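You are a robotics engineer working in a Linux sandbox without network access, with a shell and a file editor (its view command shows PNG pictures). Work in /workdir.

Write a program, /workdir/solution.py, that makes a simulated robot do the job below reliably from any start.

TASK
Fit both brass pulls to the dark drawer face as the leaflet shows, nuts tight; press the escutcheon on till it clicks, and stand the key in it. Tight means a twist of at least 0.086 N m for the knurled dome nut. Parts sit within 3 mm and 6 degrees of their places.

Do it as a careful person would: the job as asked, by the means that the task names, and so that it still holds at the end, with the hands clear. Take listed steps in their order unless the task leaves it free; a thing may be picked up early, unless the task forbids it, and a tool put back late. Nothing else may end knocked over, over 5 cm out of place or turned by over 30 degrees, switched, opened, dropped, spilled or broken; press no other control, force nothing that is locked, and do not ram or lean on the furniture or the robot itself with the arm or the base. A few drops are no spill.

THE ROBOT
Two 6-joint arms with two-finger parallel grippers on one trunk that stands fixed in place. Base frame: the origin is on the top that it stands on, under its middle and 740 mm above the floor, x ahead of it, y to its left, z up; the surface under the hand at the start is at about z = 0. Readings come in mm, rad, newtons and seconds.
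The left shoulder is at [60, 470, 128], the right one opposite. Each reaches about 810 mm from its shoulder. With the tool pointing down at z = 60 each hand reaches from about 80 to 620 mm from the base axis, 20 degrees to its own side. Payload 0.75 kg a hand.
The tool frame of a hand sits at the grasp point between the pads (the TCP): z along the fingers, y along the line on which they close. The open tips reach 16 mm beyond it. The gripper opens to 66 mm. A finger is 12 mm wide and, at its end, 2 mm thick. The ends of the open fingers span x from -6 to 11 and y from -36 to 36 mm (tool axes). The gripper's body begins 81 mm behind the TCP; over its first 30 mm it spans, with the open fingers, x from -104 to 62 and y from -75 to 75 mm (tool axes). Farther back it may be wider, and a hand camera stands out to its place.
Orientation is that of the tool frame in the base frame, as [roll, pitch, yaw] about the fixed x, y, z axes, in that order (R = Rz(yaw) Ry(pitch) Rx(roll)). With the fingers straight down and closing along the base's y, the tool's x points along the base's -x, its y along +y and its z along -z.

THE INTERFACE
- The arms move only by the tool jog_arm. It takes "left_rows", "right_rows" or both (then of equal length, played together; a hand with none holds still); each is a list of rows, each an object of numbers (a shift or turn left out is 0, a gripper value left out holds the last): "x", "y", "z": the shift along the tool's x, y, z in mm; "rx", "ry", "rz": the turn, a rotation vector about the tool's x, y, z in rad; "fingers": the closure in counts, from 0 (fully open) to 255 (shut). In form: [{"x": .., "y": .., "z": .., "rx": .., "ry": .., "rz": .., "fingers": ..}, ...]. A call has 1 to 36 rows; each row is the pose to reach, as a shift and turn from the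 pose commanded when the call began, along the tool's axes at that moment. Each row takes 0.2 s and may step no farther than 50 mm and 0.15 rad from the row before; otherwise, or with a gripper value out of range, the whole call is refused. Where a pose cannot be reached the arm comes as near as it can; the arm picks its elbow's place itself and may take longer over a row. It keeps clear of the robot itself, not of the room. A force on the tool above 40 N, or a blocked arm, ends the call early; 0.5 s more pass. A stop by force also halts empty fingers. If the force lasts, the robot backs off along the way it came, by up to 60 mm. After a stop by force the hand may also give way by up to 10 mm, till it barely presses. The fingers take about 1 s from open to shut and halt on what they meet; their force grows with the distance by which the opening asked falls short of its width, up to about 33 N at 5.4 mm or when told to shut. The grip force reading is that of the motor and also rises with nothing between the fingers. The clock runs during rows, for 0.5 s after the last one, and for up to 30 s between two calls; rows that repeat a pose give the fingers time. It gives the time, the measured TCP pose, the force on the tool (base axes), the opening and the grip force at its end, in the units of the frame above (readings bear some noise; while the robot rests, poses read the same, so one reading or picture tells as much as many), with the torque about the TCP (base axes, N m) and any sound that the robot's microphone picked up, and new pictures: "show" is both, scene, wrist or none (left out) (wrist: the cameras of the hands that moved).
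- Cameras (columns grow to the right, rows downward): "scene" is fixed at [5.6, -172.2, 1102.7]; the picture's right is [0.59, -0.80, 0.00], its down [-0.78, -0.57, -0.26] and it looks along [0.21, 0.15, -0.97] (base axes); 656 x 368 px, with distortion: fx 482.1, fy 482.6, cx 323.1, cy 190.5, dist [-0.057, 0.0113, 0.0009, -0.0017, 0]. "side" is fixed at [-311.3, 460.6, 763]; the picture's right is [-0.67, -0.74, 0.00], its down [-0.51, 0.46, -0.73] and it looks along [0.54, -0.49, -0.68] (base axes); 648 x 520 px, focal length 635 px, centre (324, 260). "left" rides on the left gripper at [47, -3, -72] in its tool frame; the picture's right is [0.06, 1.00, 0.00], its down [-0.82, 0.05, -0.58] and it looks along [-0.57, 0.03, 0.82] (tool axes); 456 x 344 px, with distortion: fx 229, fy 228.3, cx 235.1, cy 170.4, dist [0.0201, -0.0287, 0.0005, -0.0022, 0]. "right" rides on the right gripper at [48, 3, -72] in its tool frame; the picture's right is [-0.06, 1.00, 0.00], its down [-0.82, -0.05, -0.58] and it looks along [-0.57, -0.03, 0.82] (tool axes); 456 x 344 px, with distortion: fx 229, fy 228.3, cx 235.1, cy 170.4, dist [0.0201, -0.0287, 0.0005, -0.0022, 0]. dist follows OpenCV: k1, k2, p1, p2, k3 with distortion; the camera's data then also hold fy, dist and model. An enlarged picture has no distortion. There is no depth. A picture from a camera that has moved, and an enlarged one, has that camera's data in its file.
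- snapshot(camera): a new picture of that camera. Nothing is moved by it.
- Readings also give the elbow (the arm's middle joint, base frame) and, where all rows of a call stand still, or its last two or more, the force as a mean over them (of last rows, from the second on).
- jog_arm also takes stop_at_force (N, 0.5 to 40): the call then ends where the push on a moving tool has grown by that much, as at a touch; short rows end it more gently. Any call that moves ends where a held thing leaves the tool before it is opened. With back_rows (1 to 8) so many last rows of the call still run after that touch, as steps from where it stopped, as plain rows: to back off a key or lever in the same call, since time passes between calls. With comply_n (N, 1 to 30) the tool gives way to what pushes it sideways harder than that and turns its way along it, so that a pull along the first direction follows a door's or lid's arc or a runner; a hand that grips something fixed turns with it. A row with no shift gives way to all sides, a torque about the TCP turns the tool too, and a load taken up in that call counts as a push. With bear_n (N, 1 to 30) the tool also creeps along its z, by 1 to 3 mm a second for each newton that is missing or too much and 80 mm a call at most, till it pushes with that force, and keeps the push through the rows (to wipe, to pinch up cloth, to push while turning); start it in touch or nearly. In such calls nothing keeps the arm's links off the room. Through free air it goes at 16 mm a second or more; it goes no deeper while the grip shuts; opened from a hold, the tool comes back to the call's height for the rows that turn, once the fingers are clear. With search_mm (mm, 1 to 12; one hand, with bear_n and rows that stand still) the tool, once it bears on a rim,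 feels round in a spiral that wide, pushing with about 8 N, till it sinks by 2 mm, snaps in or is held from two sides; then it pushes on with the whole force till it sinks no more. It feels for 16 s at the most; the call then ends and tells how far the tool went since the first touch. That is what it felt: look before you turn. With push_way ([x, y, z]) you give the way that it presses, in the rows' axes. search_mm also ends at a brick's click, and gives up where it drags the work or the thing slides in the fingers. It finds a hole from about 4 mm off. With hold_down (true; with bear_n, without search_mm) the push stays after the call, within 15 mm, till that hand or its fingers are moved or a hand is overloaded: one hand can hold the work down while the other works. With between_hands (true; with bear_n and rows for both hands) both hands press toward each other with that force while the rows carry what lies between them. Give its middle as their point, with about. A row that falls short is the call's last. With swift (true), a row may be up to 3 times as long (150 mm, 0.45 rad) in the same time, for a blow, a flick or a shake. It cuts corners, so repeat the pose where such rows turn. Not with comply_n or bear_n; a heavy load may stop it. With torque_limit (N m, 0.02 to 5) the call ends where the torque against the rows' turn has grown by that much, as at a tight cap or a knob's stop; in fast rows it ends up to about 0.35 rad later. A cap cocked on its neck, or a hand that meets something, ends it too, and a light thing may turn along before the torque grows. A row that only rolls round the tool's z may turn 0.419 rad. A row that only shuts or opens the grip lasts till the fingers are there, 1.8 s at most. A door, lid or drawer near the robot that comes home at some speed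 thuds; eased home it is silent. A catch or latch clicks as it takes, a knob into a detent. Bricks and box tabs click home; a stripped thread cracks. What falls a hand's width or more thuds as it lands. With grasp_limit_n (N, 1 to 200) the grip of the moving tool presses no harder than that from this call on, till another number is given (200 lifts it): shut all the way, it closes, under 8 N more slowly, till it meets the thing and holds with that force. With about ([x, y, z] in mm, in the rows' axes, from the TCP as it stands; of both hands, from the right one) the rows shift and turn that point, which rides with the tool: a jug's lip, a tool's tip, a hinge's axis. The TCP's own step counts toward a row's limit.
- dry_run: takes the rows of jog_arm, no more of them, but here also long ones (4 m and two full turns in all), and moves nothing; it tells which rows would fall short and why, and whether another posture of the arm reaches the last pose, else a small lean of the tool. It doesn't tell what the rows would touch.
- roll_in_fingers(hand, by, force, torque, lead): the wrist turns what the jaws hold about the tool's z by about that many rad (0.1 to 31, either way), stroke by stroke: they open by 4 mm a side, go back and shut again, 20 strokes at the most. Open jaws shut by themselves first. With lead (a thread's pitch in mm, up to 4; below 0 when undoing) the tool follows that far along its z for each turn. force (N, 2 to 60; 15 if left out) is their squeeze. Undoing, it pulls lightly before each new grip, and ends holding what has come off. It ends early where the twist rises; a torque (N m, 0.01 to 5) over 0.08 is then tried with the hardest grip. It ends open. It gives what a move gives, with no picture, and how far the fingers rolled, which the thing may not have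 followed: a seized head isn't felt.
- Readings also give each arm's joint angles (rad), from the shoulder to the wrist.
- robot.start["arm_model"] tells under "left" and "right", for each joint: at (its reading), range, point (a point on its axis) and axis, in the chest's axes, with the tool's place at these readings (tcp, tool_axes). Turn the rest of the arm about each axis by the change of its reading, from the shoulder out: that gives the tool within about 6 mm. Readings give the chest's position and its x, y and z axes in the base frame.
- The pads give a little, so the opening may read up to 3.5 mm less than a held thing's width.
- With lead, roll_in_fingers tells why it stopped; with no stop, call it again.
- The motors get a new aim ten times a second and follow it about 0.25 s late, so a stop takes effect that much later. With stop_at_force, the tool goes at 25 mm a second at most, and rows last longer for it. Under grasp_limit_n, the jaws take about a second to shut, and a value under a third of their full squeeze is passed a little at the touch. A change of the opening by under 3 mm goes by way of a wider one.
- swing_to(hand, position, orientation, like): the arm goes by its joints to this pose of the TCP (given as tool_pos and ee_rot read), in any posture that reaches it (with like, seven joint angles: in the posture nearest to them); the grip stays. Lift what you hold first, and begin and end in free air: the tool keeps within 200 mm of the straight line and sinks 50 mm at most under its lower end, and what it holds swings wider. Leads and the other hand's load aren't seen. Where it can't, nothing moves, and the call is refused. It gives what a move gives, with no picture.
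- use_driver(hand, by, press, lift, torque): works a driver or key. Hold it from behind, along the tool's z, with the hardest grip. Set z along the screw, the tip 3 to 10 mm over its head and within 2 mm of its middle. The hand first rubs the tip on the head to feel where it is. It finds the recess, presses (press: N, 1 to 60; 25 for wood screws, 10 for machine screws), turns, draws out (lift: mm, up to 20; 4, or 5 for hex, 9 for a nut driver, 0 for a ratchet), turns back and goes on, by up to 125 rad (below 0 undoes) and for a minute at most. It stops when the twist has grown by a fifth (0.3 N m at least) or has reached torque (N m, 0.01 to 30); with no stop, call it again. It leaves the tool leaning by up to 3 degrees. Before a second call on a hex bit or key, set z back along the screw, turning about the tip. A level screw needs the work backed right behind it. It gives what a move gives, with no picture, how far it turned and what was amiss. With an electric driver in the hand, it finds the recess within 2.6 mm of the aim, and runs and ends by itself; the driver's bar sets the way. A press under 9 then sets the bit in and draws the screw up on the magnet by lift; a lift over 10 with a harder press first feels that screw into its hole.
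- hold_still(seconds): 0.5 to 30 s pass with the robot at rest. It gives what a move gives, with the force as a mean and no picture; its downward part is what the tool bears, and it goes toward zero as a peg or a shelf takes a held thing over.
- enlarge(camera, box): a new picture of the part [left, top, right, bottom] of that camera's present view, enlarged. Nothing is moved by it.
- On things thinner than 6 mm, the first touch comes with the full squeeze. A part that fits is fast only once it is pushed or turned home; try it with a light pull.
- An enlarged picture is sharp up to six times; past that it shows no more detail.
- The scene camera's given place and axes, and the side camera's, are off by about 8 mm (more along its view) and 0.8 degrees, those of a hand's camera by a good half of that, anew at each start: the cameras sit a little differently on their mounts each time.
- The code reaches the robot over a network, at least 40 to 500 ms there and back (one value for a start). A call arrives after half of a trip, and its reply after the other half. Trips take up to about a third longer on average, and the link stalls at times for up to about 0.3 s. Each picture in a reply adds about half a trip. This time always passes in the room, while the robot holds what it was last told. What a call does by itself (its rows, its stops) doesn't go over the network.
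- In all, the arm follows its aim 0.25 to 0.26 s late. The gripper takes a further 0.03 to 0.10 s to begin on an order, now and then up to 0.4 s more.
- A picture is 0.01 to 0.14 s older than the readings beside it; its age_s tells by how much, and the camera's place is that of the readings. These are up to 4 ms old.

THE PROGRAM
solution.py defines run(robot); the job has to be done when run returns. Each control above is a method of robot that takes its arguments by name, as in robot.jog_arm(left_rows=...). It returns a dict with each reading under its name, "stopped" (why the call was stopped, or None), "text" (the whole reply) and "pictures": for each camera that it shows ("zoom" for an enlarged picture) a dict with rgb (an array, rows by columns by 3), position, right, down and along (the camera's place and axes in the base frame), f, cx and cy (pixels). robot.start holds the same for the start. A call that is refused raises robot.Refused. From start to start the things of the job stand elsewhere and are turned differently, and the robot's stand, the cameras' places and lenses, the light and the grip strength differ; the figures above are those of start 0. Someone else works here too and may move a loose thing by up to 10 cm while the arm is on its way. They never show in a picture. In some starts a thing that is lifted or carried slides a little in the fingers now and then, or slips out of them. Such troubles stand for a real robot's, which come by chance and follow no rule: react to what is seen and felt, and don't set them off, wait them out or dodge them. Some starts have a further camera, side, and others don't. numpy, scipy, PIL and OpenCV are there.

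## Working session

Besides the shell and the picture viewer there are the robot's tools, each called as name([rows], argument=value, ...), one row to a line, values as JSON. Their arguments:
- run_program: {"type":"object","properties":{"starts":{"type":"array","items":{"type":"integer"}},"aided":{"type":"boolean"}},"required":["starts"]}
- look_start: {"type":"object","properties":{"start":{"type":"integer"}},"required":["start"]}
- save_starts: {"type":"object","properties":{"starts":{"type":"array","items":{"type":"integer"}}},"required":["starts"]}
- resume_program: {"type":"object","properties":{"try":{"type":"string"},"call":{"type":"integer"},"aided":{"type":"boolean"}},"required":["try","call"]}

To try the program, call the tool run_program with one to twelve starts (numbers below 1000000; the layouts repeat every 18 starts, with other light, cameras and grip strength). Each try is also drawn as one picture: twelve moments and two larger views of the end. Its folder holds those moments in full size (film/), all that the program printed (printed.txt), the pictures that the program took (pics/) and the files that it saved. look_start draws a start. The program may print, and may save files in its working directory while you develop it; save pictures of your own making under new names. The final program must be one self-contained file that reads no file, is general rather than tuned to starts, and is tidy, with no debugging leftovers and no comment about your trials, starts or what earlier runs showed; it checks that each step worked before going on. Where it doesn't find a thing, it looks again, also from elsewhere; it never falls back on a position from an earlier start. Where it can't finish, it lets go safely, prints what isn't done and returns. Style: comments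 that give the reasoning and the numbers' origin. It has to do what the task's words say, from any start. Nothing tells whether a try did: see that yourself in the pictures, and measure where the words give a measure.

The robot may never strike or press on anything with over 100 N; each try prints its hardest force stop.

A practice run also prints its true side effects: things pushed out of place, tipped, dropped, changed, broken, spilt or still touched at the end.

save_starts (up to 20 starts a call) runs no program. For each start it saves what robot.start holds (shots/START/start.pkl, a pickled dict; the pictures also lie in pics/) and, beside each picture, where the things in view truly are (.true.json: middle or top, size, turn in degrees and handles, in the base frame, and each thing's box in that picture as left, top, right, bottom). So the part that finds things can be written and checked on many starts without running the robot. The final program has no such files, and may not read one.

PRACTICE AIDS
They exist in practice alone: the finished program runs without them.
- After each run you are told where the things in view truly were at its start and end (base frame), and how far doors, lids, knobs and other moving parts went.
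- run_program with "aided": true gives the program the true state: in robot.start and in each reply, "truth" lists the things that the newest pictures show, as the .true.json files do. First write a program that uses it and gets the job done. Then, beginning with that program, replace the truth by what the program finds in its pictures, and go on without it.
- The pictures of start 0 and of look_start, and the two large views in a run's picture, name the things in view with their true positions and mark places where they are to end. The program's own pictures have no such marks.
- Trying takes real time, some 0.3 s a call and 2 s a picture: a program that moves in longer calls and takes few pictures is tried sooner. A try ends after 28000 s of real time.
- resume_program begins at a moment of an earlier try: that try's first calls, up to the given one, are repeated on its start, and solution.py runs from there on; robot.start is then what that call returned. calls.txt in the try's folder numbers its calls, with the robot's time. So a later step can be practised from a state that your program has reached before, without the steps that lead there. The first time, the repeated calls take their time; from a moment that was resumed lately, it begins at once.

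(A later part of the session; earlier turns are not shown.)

View /workdir/v/o.png

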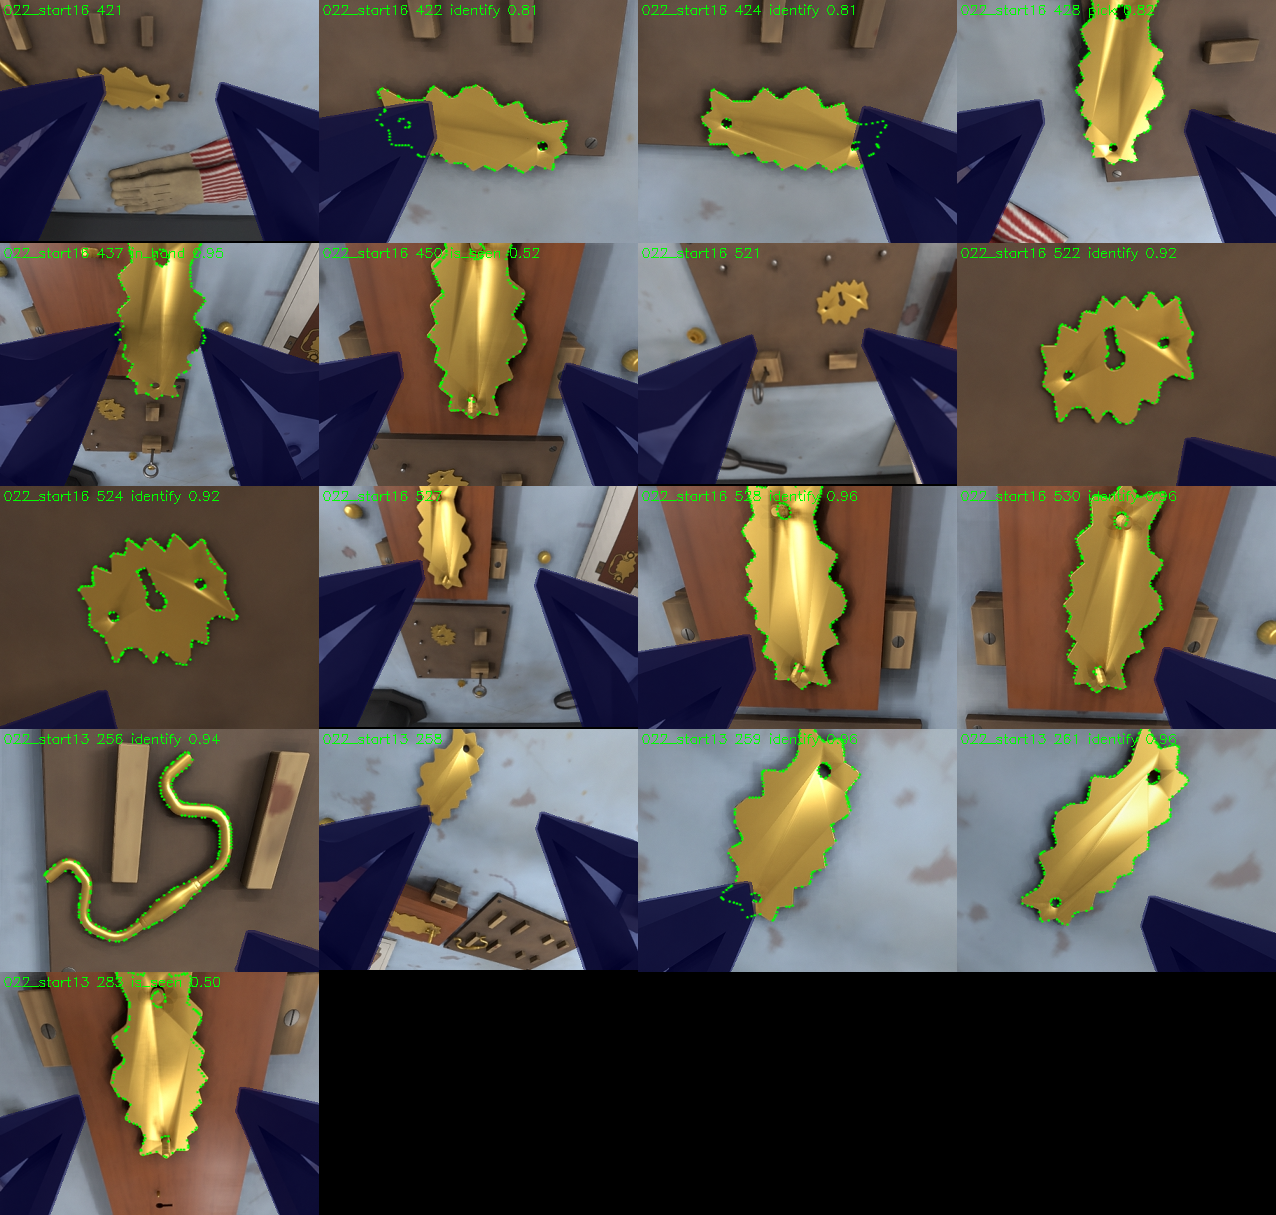

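```bash
cd /workdir && cat dev/job.py | head -70; cat dev/u5.py; cat src/50_arm.py
```

```text
import io
def P3(p): return '%s y%.0f t%.0f'%(p.p.round(1),p.yaw*57.3,p.tilt*57.3)
class _P(pickle.Pickler):
    def persistent_id(s,o):
        if isinstance(o,type) and o.__name__ in('Pose','Arm','Thing','View') : return ('class',o.__name__)
        if isinstance(o,Kind): return ('kind',o.name)
        if isinstance(o,Rec): return ('robot',)
class _U(pickle.Unpickler):
    def persistent_load(s,i):
        return globals()[i[1]] if i[0]=='class' else {k.name:k for k in HOLDS}[i[1]] if i[0]=='kind' else REC[0]
def dumps(o):
    f=io.BytesIO(); _P(f,4).dump(o); return zlib.compress(f.getvalue())
def loads(b): return _U(io.BytesIO(zlib.decompress(b))).load()
def light(o,**k):
    o=copy.copy(o); o.__dict__.update(k); return o
def checkpoint(b,what):
    arms=[]
    for a in b.arms:
        w=View.__new__(View); w.__dict__={k:a.whole.__dict__[k] for k in('lens','dist','size','zoom','camera')}
        arms.append(light(a,whole=w,reply={k:v for k,v in a.reply.items() if k!='pictures'}))
    d={k:v for k,v in b.__dict__.items() if k not in('room','arms','things','carried','robot','begun')}
    d.update(arms=arms,begun=b.begun and (b.arms.index(b.begun[0]),)+tuple(b.begun[1:]),things=[light(t,views=[]) for t in b.things],carried=b.carried and (b.arms.index(b.carried[0]),)+tuple(b.carried[1:]))
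    keep('check',what=what,blob=dumps(d)); log('CHECK',what)
def keep_room(b): keep('room',blob=dumps({k:getattr(b.room,k) for k in('bare','board','leaflet','fixed','open','low','trays')}))
def restore(blob,room):
    b=Fitter.__new__(Fitter); b.__dict__.update(loads(blob)); b.room=Room(b.arms); b.room.__dict__.update(loads(room)); b.refurnish()
    if b.carried: b.carried=(b.arms[b.carried[0]],)+tuple(b.carried[1:])
    if b.begun: b.begun=(b.arms[b.begun[0]],)+tuple(b.begun[1:])
    return b
def state(b):
    return dict(face=(b.face.R,b.face.p),arms=[(a.offsets,(a.base.R,a.base.p),a.mount.R,a.mount.p,a.balance,a.bias,a.learned,a.given_mount.R) for a in b.arms])
def wrap_(owner,name,after=None,before=None):
    f=owner[name] if isinstance(owner,dict) else getattr(owner,name)
    def g(*a,**k):
        if before: before(*a,**k)
        r=f(*a,**k)
        if after: after(r,*a,**k)
        return r
    if isinstance(owner,dict): owner[name]=g
    else: setattr(owner,name,g)
def _seen(v,s,*a): v.n=REC[0].n; keep('view',arm=s.name,q=s.q,cam=(v.camera.R,v.camera.p),gap=s.gap,balance=s.balance,args=a)
def F(a): return np.round(a.reply[a.name+'_contact_force']).astype(int)
def _agree(r,kind,pose,views):
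    if sys._getframe(2).f_code.co_name!='rated':
        who=sys._getframe(2).f_code.co_name; keep('fit',who=who,kind=kind.name,R=pose.R,p=pose.p,views=[v.n for v in views],score=r); log('   fit',who,kind.name,P3(pose),'%.2f'%r)
def _ident(r,kinds,views,place,face):
    log(' identify',[k.name[:3] for k in kinds],place.round(),'->','%.2f'%r[0],r[1] and r[1].name,r[2] and P3(r[2]))
    keep('fit',who='identify',kind=r[1] and r[1].name,R=r[2] and r[2].R,p=r[2].p if r[2] else place,views=[v.n for v in views],score=r[0])
def install():
    G=globals()
    wrap_(Arm,'look',_seen); wrap_(G,'agreement',_agree); wrap_(G,'identify',_ident)
    wrap_(Bench,'sighted',lambda r,b,a,t:log(' sighted',a.name,t.place.round(),'%.0f'%t.size,'->',r and (r.place.round(),round(r.size))))
    wrap_(Bench,'take_stock',lambda r,b,v:log('stock',*['%s%d,%d/%d'%(t.metal[0],*t.place[:2],t.size) for t in b.things]))
    wrap_(Fitter,'advance',before=lambda b,k:checkpoint(b,k.name))
    wrap_(Fitter,'mount',before=lambda b,s:(checkpoint(b,'mount'),log(' MOUNT',b.carried[1].name,b.carried[0].name,s.p.round(1))))
    wrap_(Fitter,'secure',after=lambda r,b,k,**kw:log('DONE',k.name,'t=%.0f'%max(a.reply['time_s'] for a in b.arms)))
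    wrap_(Fitter,'ways',lambda r,b,t,g:(len(r)<2 or g is tipped_grips) and log('  ways',g.__name__,len(r),'best %.1f'%min([w[0] for w in r]+[99])))
    wrap_(Arm,'lower',lambda r,a,*x:log('   lower left %.1f'%r))
    wrap_(Fitter,'tightens',lambda r,b,a:log('  tightens',r))
    wrap_(Fitter,'pick',before=lambda b,a,t,tool:log(' PICK',t.kind.name,a.name,P3(t.pose),'tool t%.0f q5 %.1f'%(180-tool.tilt*57.3,a.solve(tool)[5])),after=lambda r,b,a,t,tool:log('  held',P3(b.carried[2]),'gap',a.gap,a.reply[a.name+'_gripper_force']))
    wrap_(Fitter,'put',before=lambda b,tool:log(' PUT',b.carried[1].name,b.carried[0].name,P3(tool@b.carried[2]),'tool t%.0f'%(180-tool.tilt*57.3)))
    wrap_(Fitter,'measure_held',lambda r,b,a,k,h,s:log('  in hand moved',(r.p-h.p).round(1),(turn_of(r.R@h.R.T)*57.3).round(1),'gap',a.gap))
    wrap_(Fitter,'free_hands',before=lambda b:checkpoint(b,'free_hands'))
    S={}
    wrap_(Arm,'settle',before=lambda a,pose,pt,*x,**k:S.update(n=REC[0].n,goal=pose(pt),pt=pt),after=lambda r,a,pose,pt,*x,**k:log('   settle in %d'%(REC[0].n-S['n']),(a.tool(pt)-pose(pt)).round(1)))
    wrap_(Arm,'sink',lambda r,a,d,pt,*x,**k:log('   sink %.1f'%d,(a.tool(pt)-S['goal']).round(1) if np.allclose(S.get('pt',9),pt) else a.tool(pt).round(1),F(a)))
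    wrap_(Arm,'roll',lambda r,a,ang,*x,**k:log('   roll %.2f q5 %.2f T %.2f'%(ang,a.q[5],a.twist),a.tool((0,0,TIPS)).round(1),'gap',a.gap,a.reply['stopped'] or ''))
    wrap_(Arm,'grip',lambda r,a,g:g==0 and log('   shut',a.gap))
    def _read(r,a,reply):
        if REC[0] and (reply.get('stopped') or 'heard' in reply['text']): log('   !!',[l[:260] for l in reply['text'].splitlines() if not l.startswith(('left_','right_','time','chest'))])
import sys; sys.path.insert(0,'dev')
from lib import *
r=Run(sys.argv[1]); A,B=int(sys.argv[2]),int(sys.argv[3]); h=sys.argv[4]; a=r.arms[h=='right']
fo={d['n']:d for d in r.tagged('follow')}
for n in range(A,B+1):
    name,kw,rep=r.R[n]
    if h+'_tool_pos' not in rep: print(n,name); continue
    rows=kw.get(h+'_rows',[{}]); l=rows[-1]
    print(n,name[:3],len(rows),[round(l.get(k,0),1) for k in 'xyz'],[round(l.get(k,0)*1000) for k in('rx','ry','rz')],l.get('fingers',''),'->',rep[h+'_tool_pos'],np.round(np.delete(rep[h+'_joint angles'],2),3).tolist(),np.round(rep[h+'_contact_force']).astype(int),'STOP' if rep.get('stopped') else '')


# ---------------------------------------------------------------- the arm

# Link lengths from the robot's arm model; the upper arm is cranked by CRANK rad.
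UPPER_ARM, FOREARM, HAND, CRANK = 305.9, 300.0, 199.8, 0.1959
# The model's joint ranges less 0.05 rad for offsets and lag, with the elbow up and short
# of straight, and the wrist bent downward. Joints are counted alike on both arms.
LOWEST = np.array([-3.0, -1.76, 0.5, -3.0, 0.15, -3.0])
HIGHEST = np.array([3.0, 1.17, 3.05, 3.0, 2.15, 3.0])
TIPS = 16.0             # the fingertips' z in the tool frame
WIDEST = 66.0


def forward(q):
    """The tool's pose as seen from the shoulder."""
    plane = turn(UP * q[0])
    upper, fore = q[1] + CRANK, q[1] + q[2]
    wrist = plane @ (UPPER_ARM * np.sin(upper) + FOREARM * np.sin(fore), 0,
                     UPPER_ARM * np.cos(upper) + FOREARM * np.cos(fore))
    axes = plane @ turn(Y_AXIS * fore) @ turn(UP * q[3]) @ turn(Y_AXIS * q[4]) @ turn(UP * q[5])
    return Pose(axes, wrist + HAND * axes[:, 2])


def backward(pose):
    """The joints for such a pose; if it is too far, the arm points at it, all but straight."""
    wrist = pose.p - HAND * pose.R[:, 2]
    bend = np.arccos(np.clip((wrist @ wrist - UPPER_ARM ** 2 - FOREARM ** 2)
                             / (2 * UPPER_ARM * FOREARM), -1, np.cos(0.13)))
    upper = (np.arctan2(length(wrist[:2]), wrist[2])
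             - np.arctan2(FOREARM * np.sin(bend), UPPER_ARM + FOREARM * np.cos(bend)))
    waist = np.arctan2(wrist[1], wrist[0])
    rest = (turn(UP * waist) @ turn(Y_AXIS * (upper + bend))).T @ pose.R
    return np.array([waist, upper - CRANK, bend + CRANK, np.arctan2(rest[1, 2], rest[0, 2]),
                     np.arccos(np.clip(rest[2, 2], -1, 1)), np.arctan2(rest[2, 1], -rest[2, 0])])


def lag(q, way):
    """By how much the soft joints rest beyond their command, when last moved that way.

    Weight makes shoulder and elbow sag, and friction holds every joint back; the
    figures are in rad, fitted to where the arm comes to rest in many postures."""
    shoulder = 0.016 * np.sin(q[1] + CRANK) + 0.010 * np.sin(q[1] + q[2])
    return (np.array([0, shoulder, 0.011 * np.sin(q[1] + q[2]), 0, 0, 0])
            - way * np.array([0.0045, 0.0025 + 0.56 * abs(shoulder), 0.009, 0.002, 0.002, 0.006]))


def given_camera(picture):
    return Pose(orthonormal(np.c_[picture["right"], picture["down"], picture["along"]]), picture["position"])


def finger_rim(gap, side, height=30.0):
    """A finger's outline as the hand's camera sees it, in the tool frame.

    It runs down the inner far edge, along the 10 mm tip and up the outer near
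    edge; the slopes were fitted to enlarged pictures of the fingers."""
    y = gap / 2
    return np.array([(-1.8 - 0.355 * height, y + 0.096 * height, TIPS - height),
                     (-1.8, y, TIPS), (8.2, y, TIPS), (8.2, y + 1.5, TIPS),
                     (8.2 + 0.187 * height, y + 1.5 + 0.47 * height, TIPS - height)]) * (1, side, 1)


class Arm:
    """One arm: where it truly is, and how to get it to a pose in spite of its soft joints."""

    def __init__(self, robot, name):
        self.robot, self.name = robot, name
        start = robot.start
        self.shoulder = np.add(start["chest position"], start["arm_model"][name]["point"][1])
        self.side = np.sign(self.shoulder[1])
        self.offsets = np.zeros(6)          # true joint angles less those read
        self.base = Pose(p=self.shoulder)   # where the shoulder truly is
        self.learned = np.zeros((2, 6))     # further lag, moving backward and forward
        self.bias = np.zeros(3)             # of the position reading, against the pictures' data
        self.balance = np.ones(3)           # gains that undo the camera's colour cast
        self.heard = ""                     # the sounds since they were last cleared
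        self.load = np.zeros((0, 3))        # points of what it holds, in the tool frame
        self.read(start)
        self.aim = self.q - lag(self.q, 0)  # the joints' command
        # Where the readings put the camera on the hand (the place is their mean over
        # many turns of the wrist), and where it truly sits.
        picture = start["pictures"][name]
        self.given_mount = Pose(self.tool.R.T @ given_camera(picture).R, (47.5, -2.85 * self.side, -71.7))
        self.mount = self.given_mount
        self.whole = View(picture, None)    # for its lens

    # -- where it is

    def read(self, reply):
        """The pose reads finer than the joints do, so the joints are taken from it."""
        self.reply = reply
        axes = Rotation.from_euler("xyz", reply[self.name + "_ee_rot"]).as_matrix()
        self.q = backward(Pose(axes, reply[self.name + "_tool_pos"] + self.bias - self.shoulder))
        self.gap = reply[self.name + "_finger_gap"]
        self.twist = reply[self.name + "_torque"][2]
        self.heard += " ".join(line for line in reply["text"].splitlines() if line.startswith("heard"))

    def tool_at(self, q):
        return self.base @ forward(q + self.offsets)

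    @property
    def tool(self):
        return self.tool_at(self.q)

    def solve(self, pose):
        q = backward(self.base.inverse() @ pose) - self.offsets
        q[5] = wrap(q[5])
        return q

    def over(self, pose, point):
        """How much higher a point (tool axes) is than the pose would have it."""
        return float(self.tool(point)[2] - pose(point)[2])

    def reaches(self, pose):
        q = self.solve(pose)
        return bool(np.all((q > LOWEST) & (q < HIGHEST)))

    # -- what it sees

    def look(self, point=None, size=0.0):
        """A picture from the hand; given a point, enlarged to about size mm round it."""
        if point is None:
            picture = self.robot.snapshot(camera=self.name)["pictures"][self.name]
        else:
            local = self.tool.inverse()(point)
            half = self.whole.lens[0, 0] * size / length(local - self.mount.p) / 2
            half = np.clip(half / self.whole.size[1], 1 / 12, 1 / 2) * self.whole.size
            centre = np.clip(self.whole.pixels(local, self.mount), half, self.whole.size - half)
            box = np.r_[centre - half, centre + half].tolist()
            picture = self.robot.enlarge(camera=self.name, box=box)["pictures"]["zoom"]
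        # The picture's own data are later and steadier than the last reading.
        tool = given_camera(picture) @ self.given_mount.inverse()
        self.bias += 0.25 * np.clip(tool.p - self.reply[self.name + "_tool_pos"] - self.bias, -1, 1)
        self.q = backward(tool.moved(-self.shoulder))
        view = View(picture, self.tool @ self.mount, self.q, self.balance)
        self.hide_fingers(view, self.gap)
        return view

    def hide_fingers(self, view, gap):
        """Marks the pixels behind the fingers and their carriages."""
        mask = np.zeros(view.hidden.shape, np.uint8)
        for side in (-1, 1):
            rim = np.r_[finger_rim(gap, side, 75)[:-1], finger_rim(gap, side, 46)[-1:]]
            rim = np.r_[rim, rim[[-1, 0]] + (0, 90 * side, 0)]
            rim = np.concatenate([np.linspace(a, b, 8) for a, b in zip(rim, np.roll(rim, -1, 0))])
            cv2.fillPoly(mask, [np.int32(np.rint(view.pixels(rim, self.mount)))], 1)
        view.hidden = grown(mask, 1 + view.zoom)

    # -- how it moves

    def order(self, control, **arguments):
        try:
            self.read(control(**arguments))
        except self.robot.Refused as refusal:
            raise Trouble(f"the {self.name} arm refused a move: {refusal}") from refusal

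    def jog(self, rows, aim, **options):
        """Plays rows that end at the joint command aim. Tells whether a torque limit ended them."""
        self.order(self.robot.jog_arm, **{self.name + "_rows": rows}, **options)
        stopped = self.reply["stopped"]
        # After a stop the robot holds the measured pose, making up for the sag itself.
        self.aim = self.q - lag(self.q, 0) if stopped else aim
        if stopped and not ("torque_limit" in options and "torque" in stopped):
            raise Trouble(f"the {self.name} arm stopped: {stopped}")
        return bool(stopped)

    def row(self, aim):
        """A joint command as a row, which counts from the pose commanded before."""
        step = forward(self.aim).inverse() @ forward(aim)
        return dict(zip(("x", "y", "z", "rx", "ry", "rz"), np.r_[step.p, turn_of(step.R)].tolist()))

    def send(self, aims, **fingers):
        """Plays joint commands, in as few calls as will hold them."""
        while len(aims):
            rows = []
            for aim in aims[:36]:
                rows.append(self.row(aim) | fingers)
                if length([rows[-1][axis] for axis in ("rx", "ry", "rz")]) > 2.9:
                    break       # beyond half a turn the vector flips
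            self.jog(rows, aims[len(rows) - 1])
            aims = aims[len(rows):]

    def is_allowed(self, pose):
        """Whether the robot lets the hand go there. It keeps it up to 200 mm from its own foot."""
        out = (pose.p - self.shoulder) * (1, 1, 0)
        if length(out) > 215:
            return True
        # The dry run keeps quiet about a pose that is missed by up to 4 mm.
        q = self.solve(pose.moved(-4 * unit(out)))
        rows = [self.row(aim) for aim in np.linspace(self.aim, q - lag(q, 0), 5)[1:]]
        short = self.robot.dry_run(**{self.name + "_rows": rows}).get(self.name + " hand would fall short", "")
        return str(len(rows)) not in short.split("(")[0]

    def roll(self, angle, step=0.4, **options):
        """Turns the last joint alone; positive is clockwise with the fingers down."""
        rows = [{"rz": float(a)} for a in np.linspace(0, angle, int(np.ceil(abs(angle) / step)) + 1)[1:]]
        return self.jog(rows + rows[-1:], self.aim + angle * np.eye(6)[5], **options)

    def aim_for(self, q, way):
        """The command that brings the joints to q, each moving its way (-1, 0 or 1)."""
        return q - lag(q, way) - ((1 - way) * self.learned[0] + (1 + way) * self.learned[1]) / 2

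    def follow(self, path, rest=2, learn=False):
        """Moves through joint angles; a joint that need not move is left unloaded.

        The arm needs about a second to come to rest, so rest rows repeat the end.
        With learn, what it then still lacks is added to later commands."""
        aims, before = [self.aim], self.q
        for q in path:
            way = np.sign(q - before) * (np.abs(q - before) > 0.0004)
            aim = self.aim_for(q, way)
            step = forward(aims[-1]).inverse() @ forward(aim)
            # A row may go 50 mm and 0.15 rad.
            parts = int(max(length(step.p) / 46, length(turn_of(step.R)) / 0.14,
                            np.abs(aim - aims[-1]).max() / 0.2)) + 1
            aims.extend(np.linspace(aims[-1], aim, parts + 1)[1:])
            before = q
        self.send(aims[1:] + aims[-1:] * rest)
        if learn:
            self.learned += 0.5 * np.clip(self.q - before, -0.008, 0.008) * (way == [[-1], [1]])
            self.learned = np.clip(self.learned, -0.015, 0.015)

    def line(self, start, pose, step=36.0):
        """Joint angles from joints start to the pose, eased at both ends.

        The tool keeps evenly to its height and to its distance from the shoulder, so
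        it neither dips on the way nor cuts in close to the arm's own foot."""
        end = np.clip(self.solve(pose), LOWEST, HIGHEST)
        ends = [self.tool_at(q).p - self.shoulder for q in (start, end)]
        first, last = (np.array([length(p[:2]), np.arctan2(p[1], p[0]), p[2]]) for p in ends)
        turns = np.abs(end - start)
        rows = max(length(ends[1] - ends[0]) / step,
                   (turns[0] + turns[3:].max()) / 0.13 if turns[3:].max() > 0.3 else 0)
        speeds = np.minimum(np.arange(1, int(rows) + 2 + (rows > 1)), 2.0)
        speeds = np.minimum(speeds, speeds[::-1])
        path = []
        for part in np.cumsum(speeds) / speeds.sum():
            # Turning as the joints would keeps the wrist's roll within its range.
            even = start + (end - start) * part
            radius, heading, height = first + (last - first) * part
            place = self.shoulder + (radius * np.cos(heading), radius * np.sin(heading), height)
            q = self.solve(Pose(self.tool_at(even).R, place))
            path.append(np.clip(even + wrap(q - even), LOWEST, HIGHEST))
        return path

    def path_through(self, poses, step=36.0):
        path = [self.q]
        for pose in poses:
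            path += self.line(path[-1], pose, step)
        return path[1:]

    def move(self, *poses, step=36.0, rest=2):
        self.follow(self.path_through(poses, step), rest)

    def anchor(self):
        """Makes the command known exactly, by giving one afresh. Only in free air."""
        aim = self.aim_for(self.q, np.zeros(6))
        pose = forward(aim).moved(self.shoulder)
        self.order(self.robot.swing_to, hand=self.name, like=list(self.reply[self.name + "_joint angles"]),
                   position=pose.p.tolist(), orientation=Rotation.from_matrix(pose.R).as_euler("xyz").tolist())
        self.aim = aim

    def levers(self, q, point):
        """How a point that rides with the tool moves with each of the three big joints."""
        here = self.tool_at(q)(point)
        return np.array([(self.tool_at(q + 1e-4 * e)(point) - here) / 1e-4 for e in np.eye(6)[:3]]).T

    def lifted(self, q, point, height):
        """The joints q with the shoulder alone turned so that a point rises by that height."""
        q, wanted = q.copy(), self.tool_at(q)(point)[2] + height
        for _ in range(2):
            q[1] += (wanted - self.tool_at(q)(point)[2]) / self.levers(q, point)[2, 1]
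        return q

    def poised(self, pose, point, height):
        """The pose from which the shoulder alone lowers a point by that height to the given pose."""
        return self.tool_at(self.lifted(self.solve(pose), point, height))

    def pinned(self, pose, point, slack):
        """Joints that put a point (tool axes) where the pose has it.

        The wrist joints stick and then jump by 0.008 rad, or 1.6 mm at the fingers. Those
        within slack (rad) stay as they are, and the big joints make up for them."""
        q = self.solve(pose)
        q[3:] = np.where(np.abs(q - self.q)[3:] < slack, self.q[3:], q[3:])
        for _ in range(2):
            q[:3] += np.linalg.solve(self.levers(q, point), pose(point) - self.tool_at(q)(point))
        return q

    def settle(self, pose, point, above, within=0.5):
        """Holds a point above where the pose has it, so that the shoulder alone, in
        lowering it, takes it there to within so many mm.

        The joints move in jerks, so each try lands afresh, about a millimetre off.
        What counts as near enough therefore grows from try to try."""
        window = np.clip(0.6 * above, 1.5, 2.5)
        for allowed in within + 0.08 * np.arange(16):
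            goal = self.lifted(self.pinned(pose, point, 0.024 * allowed), point, above)
            height = self.over(pose, point)
            miss = length(self.tool_at(self.lifted(self.q, point, -height))(point) - pose(point))
            if miss < allowed and abs(height - above) < window and np.all(goal[3:] == self.q[3:]):
                return
            # A joint that is good enough is left alone.
            levers = self.levers(goal, point)
            sideways = np.linalg.norm(levers[:2] - np.outer(levers[:2, 1], levers[2]) / levers[2, 1], axis=0)
            for joint in (0, 2):
                if abs(goal - self.q)[joint] * sideways[joint] < 0.65 * allowed:
                    goal[joint] = self.q[joint]
            if abs((goal - self.q)[1] * levers[2, 1]) < window - 0.8 and abs(height - above) < window:
                goal[1] = self.q[1]
            self.follow([goal], rest=3, learn=True)
        raise Trouble(f"the {self.name} arm does not come to rest where it should")

    def sink(self, depth, point, further=False):
        """Lowers a point by the shoulder alone. What it meets holds it back at little force.

        Going further, the other joints keep their commands, as each new one shakes them."""
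        path = np.linspace(self.q, self.lifted(self.q, point, -depth), 2 + int(abs(depth) / 3))[1:]
        if further:
            shoulder = np.eye(6)[1]
            aims = [np.where(shoulder, self.aim_for(q, shoulder * np.sign(depth)), self.aim) for q in path]
            self.send(aims + aims[-1:] * 2)
        else:
            self.follow(path)

    def lower(self, pose, point, push=0.0):
        """Sinks a point to the pose and push mm beyond, unless something holds it up.
        Gives the height that it has left.

        At 450 mm from the shoulder the arm yields about 1 mm to the newton, and less by
        the square nearer in. It goes by stages, none of which can press with over 15 N."""
        stage = np.clip(15 * (self.levers(self.q, point)[2, 1] / 450) ** 2, 3, 20)
        further = False
        while True:
            height = self.over(pose, point)
            depth = min(height + push, stage)
            self.sink(depth, point, further)
            if depth < stage or height - self.over(pose, point) < 0.4 * depth:
                return self.over(pose, point)
            further = True

    def relax(self):
        """Takes off the push that the soft joints keep up against what the tool touches."""
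        self.follow([self.q], rest=0)

    def grip(self, gap):
        """Opens or shuts the fingers to about that gap; the counts are from trials in air."""
        counts = np.interp(gap, (0, 9.9, 21.9, 34.8, 50.7, WIDEST), (255, 215, 170, 120, 60, 0))
        self.send([self.aim] * 2, fingers=int(counts))
```

```bash
cd /workdir && cat dev/lib.py dev/harness.py dev/t31.py dev/t32.py; cat src/55_room.py
```

```text
import os,sys,glob,pickle,warnings; sys.path.insert(0,'/workdir/dev')
for _f in sorted(glob.glob('/workdir/src/*.py')): exec(compile(open(_f).read(),_f,'exec'))
from plot import plot,grid
np.set_printoptions(precision=2,suppress=True,linewidth=170)
def show(v,pts=(),lines=(),txt='',k=1):
    im=np.clip(v.rgb,0,255).astype(np.uint8)[:,:,::-1].copy()
    im[v.hidden]=im[v.hidden]//2+np.uint8([40,0,0])
    if k!=1: im=cv2.resize(im,None,fx=k,fy=k,interpolation=cv2.INTER_CUBIC)
    C=[(0,255,0),(255,0,255),(255,255,0),(0,0,255)]
    for n,P in enumerate(pts):
        for p in np.asarray(P).reshape(-1,2): cv2.circle(im,tuple(np.int32((p*k+(k-1)/2)*16).tolist()),10,C[n%4],-1,cv2.LINE_AA,4)
    for P in lines: cv2.polylines(im,[np.int32((np.asarray(P)*k+(k-1)/2)*16)],False,(0,0,255),1,cv2.LINE_AA,4)
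    cv2.putText(im,txt,(3,14),0,.45,(0,255,0),1); return im
def stream(f):
    out=[]
    with open(f,'rb') as h:
        while True:
            try: out.append(pickle.load(h))
            except EOFError: return out
def unpack(r):
    r=dict(r)
    if r.get('pictures'): r['pictures']={k:dict(p,rgb=cv2.imdecode(p['rgb'],1)) for k,p in r['pictures'].items()}
    return r
class Fake:
    def __init__(s,start): s.start=start
def shot(n): return pickle.load(open('/workdir/shots/%d/start.pkl'%n,'rb'))
def load_views(run,CAMQ=True):
    R=stream('/workdir/runs/%s/rec.pkl'%run); D=stream('/workdir/runs/%s/data.pkl'%run); st=unpack(R[0][2])
    arms=[Arm(Fake(st),h) for h in('left','right')]; out={a:[] for a in arms}
    for d in D:
        if d['tag']=='view':
            a=arms[d['arm']=='right']; p=list(unpack(R[d['n']][2])['pictures'].values())[0]
            if CAMQ:
                M=Pose(turn((-.4902,-.4612,1.4594) if a.side>0 else (-.4696,-.4979,1.5742)),(47.47,-a.side*2.85,-71.7))
                d['q']=backward((Pose(orthonormal(np.c_[p['right'],p['down'],p['along']]),p['position'])@M.inverse()).moved(-a.shoulder))
            v=View(p,a.tool_at(d['q'])@a.mount,d['q']); v.what=d['what']; a.hide_fingers(v,66); out[a].append(v)
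    return arms,out
def calibrated(s):
    arms,V=load_views('008_start%d'%s); A,R,p=pickle.load(open('/workdir/v/cal%d.pkl'%s,'rb'))
    for a,(o,r,mR,mp) in zip(arms,A):
        a.offsets,a.rise,a.mount=o,r,Pose(mR,mp)
        for v in V[a]: v.camera=a.tool_at(v.joints)@a.mount; a.hide_fingers(v,66)
    return arms,V,Pose(R,p)
class Run:
    """A recorded try: its views with the cameras they had, and the calibrated state."""
    def __init__(s,name):
        s.name=name; s.R=stream('/workdir/runs/%s/rec.pkl'%name); s.D=stream('/workdir/runs/%s/data.pkl'%name)
        s.start=unpack(s.R[0][2]); s.n=int(name.split('start')[1]); s.V={d['n']:d for d in s.D if d['tag']=='view'}
        st=[d for d in s.D if d['tag']=='state']
        if st:
            st=st[0]
            if os.path.exists('/workdir/v/st_%s.pkl'%name): st=pickle.load(open('/workdir/v/st_%s.pkl'%name,'rb'))
            s.face=Pose(*st['face']); s.learned_at=st['n']
            if 'left' not in (s.start.get('pictures') or {}): s.start=unpack(stream(sorted(glob.glob('/workdir/runs/*_start%d/rec.pkl'%s.n))[0])[0][2]) if s.n>19 else shot(s.n)
            s.arms=[Arm(Fake(s.start),h) for h in('left','right')]
            for a,(o,r,R,p,b,bias,l,g) in zip(s.arms,st['arms']): a.offsets,a.base,a.mount,a.balance=o,(Pose(*r) if isinstance(r,tuple) else Pose(p=a.shoulder+UP*r)),Pose(R,p),b
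    def view(s,n):
        d=s.V[n]; a=s.arms[d['arm']=='right']; p=list(unpack(s.R[n][2])['pictures'].values())[0]
        v=View(p,a.tool_at(d['q'])@a.mount,d['q'],a.balance); a.hide_fingers(v,d['gap']); v.arm=a; v.n=n; return v
    def tagged(s,tag): return [d for d in s.D if d['tag']==tag]
LOOKS=['014_start16']+['015_start%d'%s for s in (2,3,4,9,12,13,15)]
NAMES={'brass backplate':PLATE,'brass bail':BAIL,'brass pivot collar':COLLAR,'knurled dome nut':NUT,'brass escutcheon':ESCUTCHEON,'steel drawer key':KEY}


# ======== development only ========
import pickle, time, traceback, sys, base64, zlib
np.set_printoptions(precision=2, suppress=True, linewidth=170)
class Rec:
    """Records every reply; pictures go in as PNG."""
    def __init__(s, robot):
        s._r = robot; s.start = robot.start; s.Refused = robot.Refused; s._f = open('rec.pkl', 'wb'); s.n = 0; s.t = 0
        s._put('start', {}, robot.start)
    def _put(s, name, kw, r):
        r = dict(r)
        if r.get('pictures'):
            r['pictures'] = {k: dict(p, rgb=cv2.imencode('.png', p['rgb'], [cv2.IMWRITE_PNG_COMPRESSION, 1])[1]) for k, p in r['pictures'].items()}
        s.t = r.get('time_s', s.t)
        pickle.dump((name, kw, r), s._f); s._f.flush()
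    def __getattr__(s, name):
        def call(**kw):
            r = s.last = getattr(s._r, name)(**kw); s.n += 1; s._put(name, kw, r); return r
        return call
REC = [None]; _LOG = []; _DATA = []
def log(*a):
    if not _LOG: _LOG.append(open('log.txt', 'w'))
    print('[%d %.0f]' % (REC[0].n, REC[0].t), *a, file=_LOG[0], flush=True)
def keep(tag, **kw):
    if not _DATA: _DATA.append(open('data.pkl', 'wb'))
    pickle.dump(dict(kw, tag=tag, n=REC[0].n), _DATA[0]); _DATA[0].flush()
_follow = Arm.follow
def _follow_logged(s, path, rest=2, learn=False):
    kw = dict(rest=rest, learn=learn)
    q0 = s.q; learned = s.learned.copy()
    try: _follow(s, path, **kw)
    finally: keep('follow', arm=s.name, q0=q0, path=np.array(path), aim=s.aim, q=s.q, learned=learned, kw=kw, F=s.reply[s.name + '_contact_force'], T=s.reply[s.name + '_torque'])
Arm.follow = _follow_logged
from lib import *
exec(open('/workdir/dev/harness.py').read().split('_follow = Arm.follow')[0]); exec(open('/workdir/dev/job.py').read().split('RESUME=None')[0])
def restored(name,n):
    r=Run(name); REC[0]=Fake(r.start); c=[d for d in r.tagged('check') if d['n']==n][-1]; return r,restore(c['blob'],r.tagged('room')[-1]['blob'])
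if __name__=='__main__':
    r,b=restored('021_start5',107); d=[d for d in r.tagged('fit') if d['n']==113][-1]; th=Thing.known(PLATE,Pose(d['R'],d['p']))
    for g in (square_grips,tipped_grips):
        for c,tool in g(PLATE,th.pose)[:12]:
            print(g.__name__,round(c,1),'t%.0f'%(180-tool.tilt*57.3),b.room.finger_squeeze(tool,(64,36)),b.room.squeeze(b.arms[0],tool,20),tool(finger_points(64,[0]))[[0,-1],2].round(1),tool(finger_points(36,[0]))[[0,-1],2].round(1))
from t27 import *
for name in LOOKS:
    r,b=bench_of(name); T=[t for t in things(r.n) if t['name'] in NAMES]
    b.seats={kind:[b.face.moved(b.face.R@at) for at in places] for kind,places in SEATS.items()}; b.room.furnish([])
    for d in r.tagged('thing'):
        t=min(T,key=lambda o:length(o['centre'][:2]-d['place'][:2])); kind=NAMES[t['name']]
        if kind in FLAT and length(t['centre'][:2]-d['place'][:2])<30:
            V=[r.view(n) for n in d['views']]; sc,k,p=identify([kind],V,d['place'],r.face); th=Thing.known(kind,p,V)
            ways=ways_to_take(b.room,b.arms,th,square_grips); g='sq'
            if not ways: ways=ways_to_take(b.room,b.arms,th,tipped_grips); g='TIP'
            if g=='sq' and th.pose.tilt<.12 and min(w[0] for w in ways)<1.5: continue
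            s=''
            for c,a,tool in sorted(ways,key=lambda w:w[0])[:2]:
                h=tool.inverse()@th.pose; s+=' | %.1f %s t%.0f b%.1f at %s'%(c,a.name[0],180-tool.tilt*57.3,bite(kind,h),h.inverse()((3.2,0,16)).round())
            print(name[-7:],kind.name[:3],'t%.0f low%.0f'%(th.pose.tilt*57.3,kind.lowest(th.pose)),g,len(ways),s)


# ---------------------------------------------------------------- the room

def hand_points():
    """The gripper's body as the interface gives it, and its camera, in the tool frame."""
    xs, ys = np.linspace(-104, 62, 7), np.linspace(-75, 75, 7)
    return np.array([(x, y, -81) for x in xs for y in ys]
                    + [(x, y, -135) for x in xs[::2] for y in ys[::2]]
                    + [(64, y, -60) for y in (-21, 21)])


def finger_points(gap, heights=(0, 6, 12, 20, 30, 45, 65)):
    """Points on both fingers at some heights above their tips (see finger_rim)."""
    return np.array([(x, side * y, TIPS - h) for h in heights for side in (-1, 1)
                     for x in np.linspace(-1.8 - 0.355 * h, 8.2 + 0.187 * h, 3)
                     for y in (gap / 2, gap / 2 + 2 + 0.47 * h)])


HAND_POINTS = hand_points()
TALL = 2000.0


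class Room:
    """What stands on the bench, as heights on a grid, and the ways round it.

    There are three maps. close is true to size, for the fingers at work. near has
    everything 8 mm broader, and the arm must keep out of it. wide has everything
    22 mm broader, and the arm keeps out of it where it can."""

    CELL, LOW = 2.5, np.array([-300.0, -900.0])

    def __init__(self, arms):
        self.x, self.y = np.mgrid[self.LOW[0]:850:self.CELL, self.LOW[1]:900:self.CELL]
        self.cells = np.stack([self.x, self.y, 0 * self.x], -1)
        # The camera mast at the origin, and the arms' feet. The robot itself keeps
        # a wider berth round those, as dry_run tells it.
        self.robot = np.max([self.disc((0, 0), 32, TALL), self.disc((0, 0), 50, 80)]
                            + [self.disc(arm.shoulder, radius, height) for arm in arms
                               for radius, height in ((102, 30), (70, 85), (48, 170))], axis=0)
        self.berth = np.max([self.disc(arm.shoulder, 90, 150) for arm in arms], axis=0)
        self.close, self.near = self.robot, self.spread(self.robot, 8)
        self.wide = self.spread(np.maximum(self.robot, self.berth), 22)
        self.spurned = []       # tool poses at which a grip has failed

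    def disc(self, centre, radius, height):
        return height * (np.hypot(self.x - centre[0], self.y - centre[1]) < radius)

    def spread(self, heights, by):
        size = 2 * round(by / self.CELL) + 1
        return cv2.dilate(np.float32(heights), cv2.getStructuringElement(cv2.MORPH_ELLIPSE, (size, size)))

    def at(self, grid, points):
        index = np.rint((np.asarray(points)[..., :2] - self.LOW) / self.CELL).astype(int)
        index = np.clip(index, 0, np.array(grid.shape) - 1)
        return grid[index[..., 0], index[..., 1]]

    def chart(self, views, face):
        """Maps the bench from the survey's pictures."""
        counts = np.zeros((2, 4) + self.x.shape)
        for view in views:
            paper = view.grey & (view.light > 0.7 * np.percentile(view.light, 80))
            layers = np.stack([np.ones_like(paper), view.bench, paper, view.brown], -1)
            for count, height in zip(counts, (0, TRAY_HEIGHT)):
                values, plain = view.sample(layers, view.pixels(self.cells + UP * height))
                count += np.moveaxis(values, -1, 0) * plain
        seen, bench, paper, _ = counts[0]
        # A tray is where the pictures show brown wood, and not the bench, at both heights.
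        sighted, blue, _, brown = counts.sum(0)
        self.trays = np.zeros(self.x.shape)
        for patch in patches(opened((blue < 0.2 * sighted) & (brown > 0.4 * sighted), 3), 800):
            cv2.fillConvexPoly(self.trays, cv2.convexHull(np.int32(patch)), TRAY_HEIGHT)
        x, y = np.moveaxis(face.inverse()(self.cells)[..., :2], -1, 0)
        # The bench stands in a corner: walls run along its right end and its back.
        walls = (x > 690 - 10) | (y > 430 - 10)
        self.bare = closed(bench > 0, 11) & ~walls & (self.robot == 0) & (self.x > -30) & (x > -670)
        board = (np.abs(x) < FACE_HALF[0] + 1) & (np.abs(y) < FACE_HALF[1] + 1)
        clamps = (np.abs(np.abs(x) - 130) < 22) & (np.abs(y) < 79)
        self.board = board
        self.bare &= ~board & ~clamps
        self.leaflet = self.slope((bench == 0) & (paper > 0.4 * seen) & (y > 60) & ~walls)
        self.fixed = np.max([self.robot, TALL * walls, FACE_HEIGHT * (board | clamps), self.leaflet]
                            + [self.disc(face(stud), 10, FACE_HEIGHT + 29) for stud in STUDS], axis=0)
        # Where a loose part may lie: on the bench or a tray, within reach.
        self.open = (self.fixed == 0) & (self.x > -30) & (self.x < 600) & (x > -670)
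        # Trays with their rests, and the things lying at the back, stay under 28 mm.
        self.low = 28.0 * ((bench == 0) & (seen > 0) & ~self.bare & (self.x > 100))

    def slope(self, paper):
        """The leaflet's heights: from its front edge it leans back at 54 degrees, up to 265 mm."""
        found = patches(opened(closed(paper, 9), 7), 2000)
        if not found:
            raise Trouble("the leaflet is not in view, so the way round it is unknown")
        mask = np.zeros(paper.shape, np.uint8)
        cv2.fillConvexPoly(mask, cv2.convexHull(np.int32(max(found, key=len))), 1)
        mask = grown(mask, 2)
        behind = np.cumsum(np.maximum.accumulate(mask, axis=0), axis=0) * self.CELL
        return np.minimum(behind * 1.38, 275) * (behind < 260)

    def furnish(self, loose):
        """Makes the maps; loose lists the (place, radius, height) of movable things."""
        self.close, heights, free = np.maximum(self.fixed, self.trays), np.maximum(self.fixed, self.low), self.bare
        for place, radius, height in loose:
            disc = self.disc(place, radius, height)
            heights, free = np.maximum(heights, disc), free & (disc == 0)
            if height > 70:
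                self.close = np.maximum(self.close, disc)
        self.near = self.spread(heights, 8)
        self.wide = self.spread(np.max([heights, self.berth, self.spread(self.leaflet, 15)], axis=0), 22)
        self.space = cv2.distanceTransform(free.astype(np.uint8), cv2.DIST_L2, 5) * self.CELL

    # -- how much room there is

    def margins(self, arm, q, fingers=True):
        """The arm's least height over the near and the wide map, in mm.

        It counts the hand's body, the forearm (100 mm thick) and, unless they are at
        work, the fingers with what they hold."""
        tool = arm.tool_at(q)
        plane = turn(UP * q[0])
        knuckle = arm.shoulder + plane @ (300 * np.sin(q[1]), 0, 300 * np.cos(q[1]))
        axis = np.linspace(knuckle, tool.p - HAND * tool.R[:, 2], 9)
        rim = np.c_[ring(0, 0, 30, 4), np.full(4, -50)] @ plane.T
        points = np.r_[tool(HAND_POINTS), (axis[:, None] + rim).reshape(-1, 3)]
        if fingers:
            points = np.r_[points, tool(np.r_[finger_points(arm.gap, (0, 30, 65)), arm.load])]
        return [float(np.min(points[:, 2] - self.at(grid, points))) for grid in (self.near, self.wide)]

    def admits(self, arm, pose):
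        """Whether the arm can stand at the pose with its fingers in free air."""
        return arm.reaches(pose) and self.margins(arm, arm.solve(pose))[1] > 8

    def squeeze(self, arm, tool, rise):
        """A cost for working at the pose and coming down to it from rise mm above;
        infinite if the arm does not reach or does not fit."""
        if not (arm.reaches(tool) and arm.reaches(tool.raised(rise))):
            return np.inf
        near, wide = self.margins(arm, arm.solve(tool), fingers=False)
        # The wrist is 540 mm out when the elbow has 55 degrees left to straighten, and
        # 578 mm at 35 degrees. Any straighter, the arm cannot be steered finely.
        stretch = max(length(tool.p - HAND * tool.R[:, 2] - arm.shoulder) - 540, 0) / 38
        return np.inf if near < 5 or stretch > 1 else 3 * (wide < 5) + stretch + 0.1 * abs(arm.solve(tool)[5])

    def finger_squeeze(self, tool, gaps):
        """A cost for the fingers' nearness to fixed things, on the way down and as they shut."""
        points = tool(np.concatenate([finger_points(gap) for gap in gaps]))
        heights = self.at(self.close, points[:, None] + np.c_[ring(0, 0, 3, 6), np.zeros(6)])
        inside = (points[:, 2:] < heights) & (heights > points[:, 2].min() + 4)     # not their floor
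        return np.inf if inside.all(1).any() else 0.3 * inside.sum()

    def spurns(self, tool):
        """Whether the fingers would come down just as they have once failed to."""
        pads = [(3.2, -15, TIPS), (3.2, 15, TIPS)]
        return any(np.linalg.norm(tool(pads)[:, None] - other(pads), axis=2).min(1).max() < 3
                   and angle_between(tool.R[:, 2], other.R[:, 2]) < 0.12 for other in self.spurned)

    def in_sight(self, eye, points, grid):
        steps = np.linspace(points, np.broadcast_to(eye, np.shape(points)), 60)[1:]
        return np.all(steps[..., 2] > self.at(grid, steps), axis=0)

    # -- getting about

    def perch(self, arm, pose):
        """The pose raised as little as will put it in free air."""
        heights = np.arange(0, 100, 12)
        margins = np.array([self.margins(arm, np.clip(arm.solve(pose.raised(height)), LOWEST, HIGHEST))
                            for height in heights])
        return pose.raised(heights[np.argmax(np.minimum(margins[:, 0], 18) + 100 * (margins[:, 1] > 18))])

    def go(self, arm, pose, rest=2):
        """Takes the arm to a pose: straight up into free air, across, and straight down."""
        start, end = self.perch(arm, arm.tool), self.perch(arm, pose)
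        first, last = (np.clip(arm.solve(p), LOWEST, HIGHEST) for p in (start, end))
        least = min(8, self.margins(arm, first)[0], self.margins(arm, last)[0]) - 3
        routes = [[]] + [[aloft(arm, start, height, radii, heading), aloft(arm, end, height, radii, heading)]
                         for height in (0, 125, 175, 235) for radii in ((0, 900), (320, 500), (320, 380))
                         for heading in (2.0, 1.1)]
        best = np.inf, None
        for route in routes:
            path = [first]
            for point in route + [end]:
                path += arm.line(path[-1], point)
            near, wide = np.array([self.margins(arm, q) for q in path]).T
            cost = np.sum(wide < 12) + len(path) / 20
            if near.min() >= max(least, -20) and cost < best[0]:
                best = cost, route
                if wide.min() >= 12:
                    break
        if best[1] is None:
            raise Trouble(f"there is no clear way for the {arm.name} arm")
        poses, before = [], arm.tool
        for point in [start] + best[1] + [end, pose]:
            if length(point.p - before.p) + 100 * length(turn_of(point.R @ before.R.T)) > 0.5:
                poses.append(point)
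            before = point
        arm.move(*(poses or [pose]), rest=rest)


def aloft(arm, pose, height, radii, heading):
    """The pose at no less than that height, within the given distances of the shoulder,
    and swung no farther toward the other arm than the heading; 1.1 rad clears the mast."""
    out = (pose.p - arm.shoulder) * (1, 1, 0)
    swing = turn(UP * arm.side * max(-arm.side * angle_about(UP, X_AXIS, out) - heading, 0))
    place = arm.shoulder + swing @ unit(out) * np.clip(length(out), *radii)
    return Pose(swing @ pose.R, (*place[:2], max(pose.p[2], height)))


def hand_axes(yaw, tilt):
    """Fingers down, tipped toward the camera's side by tilt, then turned about the upright."""
    return turn(UP * yaw) @ turn(Y_AXIS * tilt) @ DOWN


def fanned(arm, heading, radius, height, tilt):
    """A pose in the arm's own plane; degrees, with the heading counted toward the other arm."""
    yaw = -arm.side * np.radians(heading)
    place = arm.shoulder[:2] + radius * np.array([np.cos(yaw), np.sin(yaw)])
    return Pose(hand_axes(yaw, np.radians(tilt)), (*place, height))


def sighting_pose(arm, point, yaw, tilt, distance):
    """The tool's pose that shows a point just beyond the fingertips, 15 degrees off their line."""
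    axes = hand_axes(yaw, tilt)
    return Pose(axes, point - axes @ (arm.mount.p + distance * np.array([-0.257, 0, 0.966])))


def viewpoints(room, arm, point, size, tilt_wanted=0.1):
    """Two poses 70 mm apart from which the arm sees a thing well, or None."""
    rim = point + np.c_[ring(0, 0, 0.4 * size, 8), np.zeros(8)]
    options = []
    for tilt, yaw, distance in product((0, 0.25, -0.25, 0.5, -0.5, 0.75), AROUND, (170, 215)):
        middle = sighting_pose(arm, point, yaw, tilt, distance)
        if arm.reaches(middle):
            poses = [middle @ Pose(p=Y_AXIS * side) for side in (-35, 35)]
            hidden = 1 - np.mean([room.in_sight(pose(arm.mount.p), rim, room.fixed) for pose in poses])
            options.append((2 * abs(tilt - tilt_wanted) + 0.1 * abs(arm.solve(middle)[5])
                            + 4 * hidden + distance / 100 + 0.2 * DICE.random(), poses))
    for _, poses in sorted(options, key=lambda option: option[0]):
        if all(room.admits(arm, pose) for pose in poses):
            return sorted(poses, key=lambda pose: length(pose.p - arm.tool.p))
    return None
```

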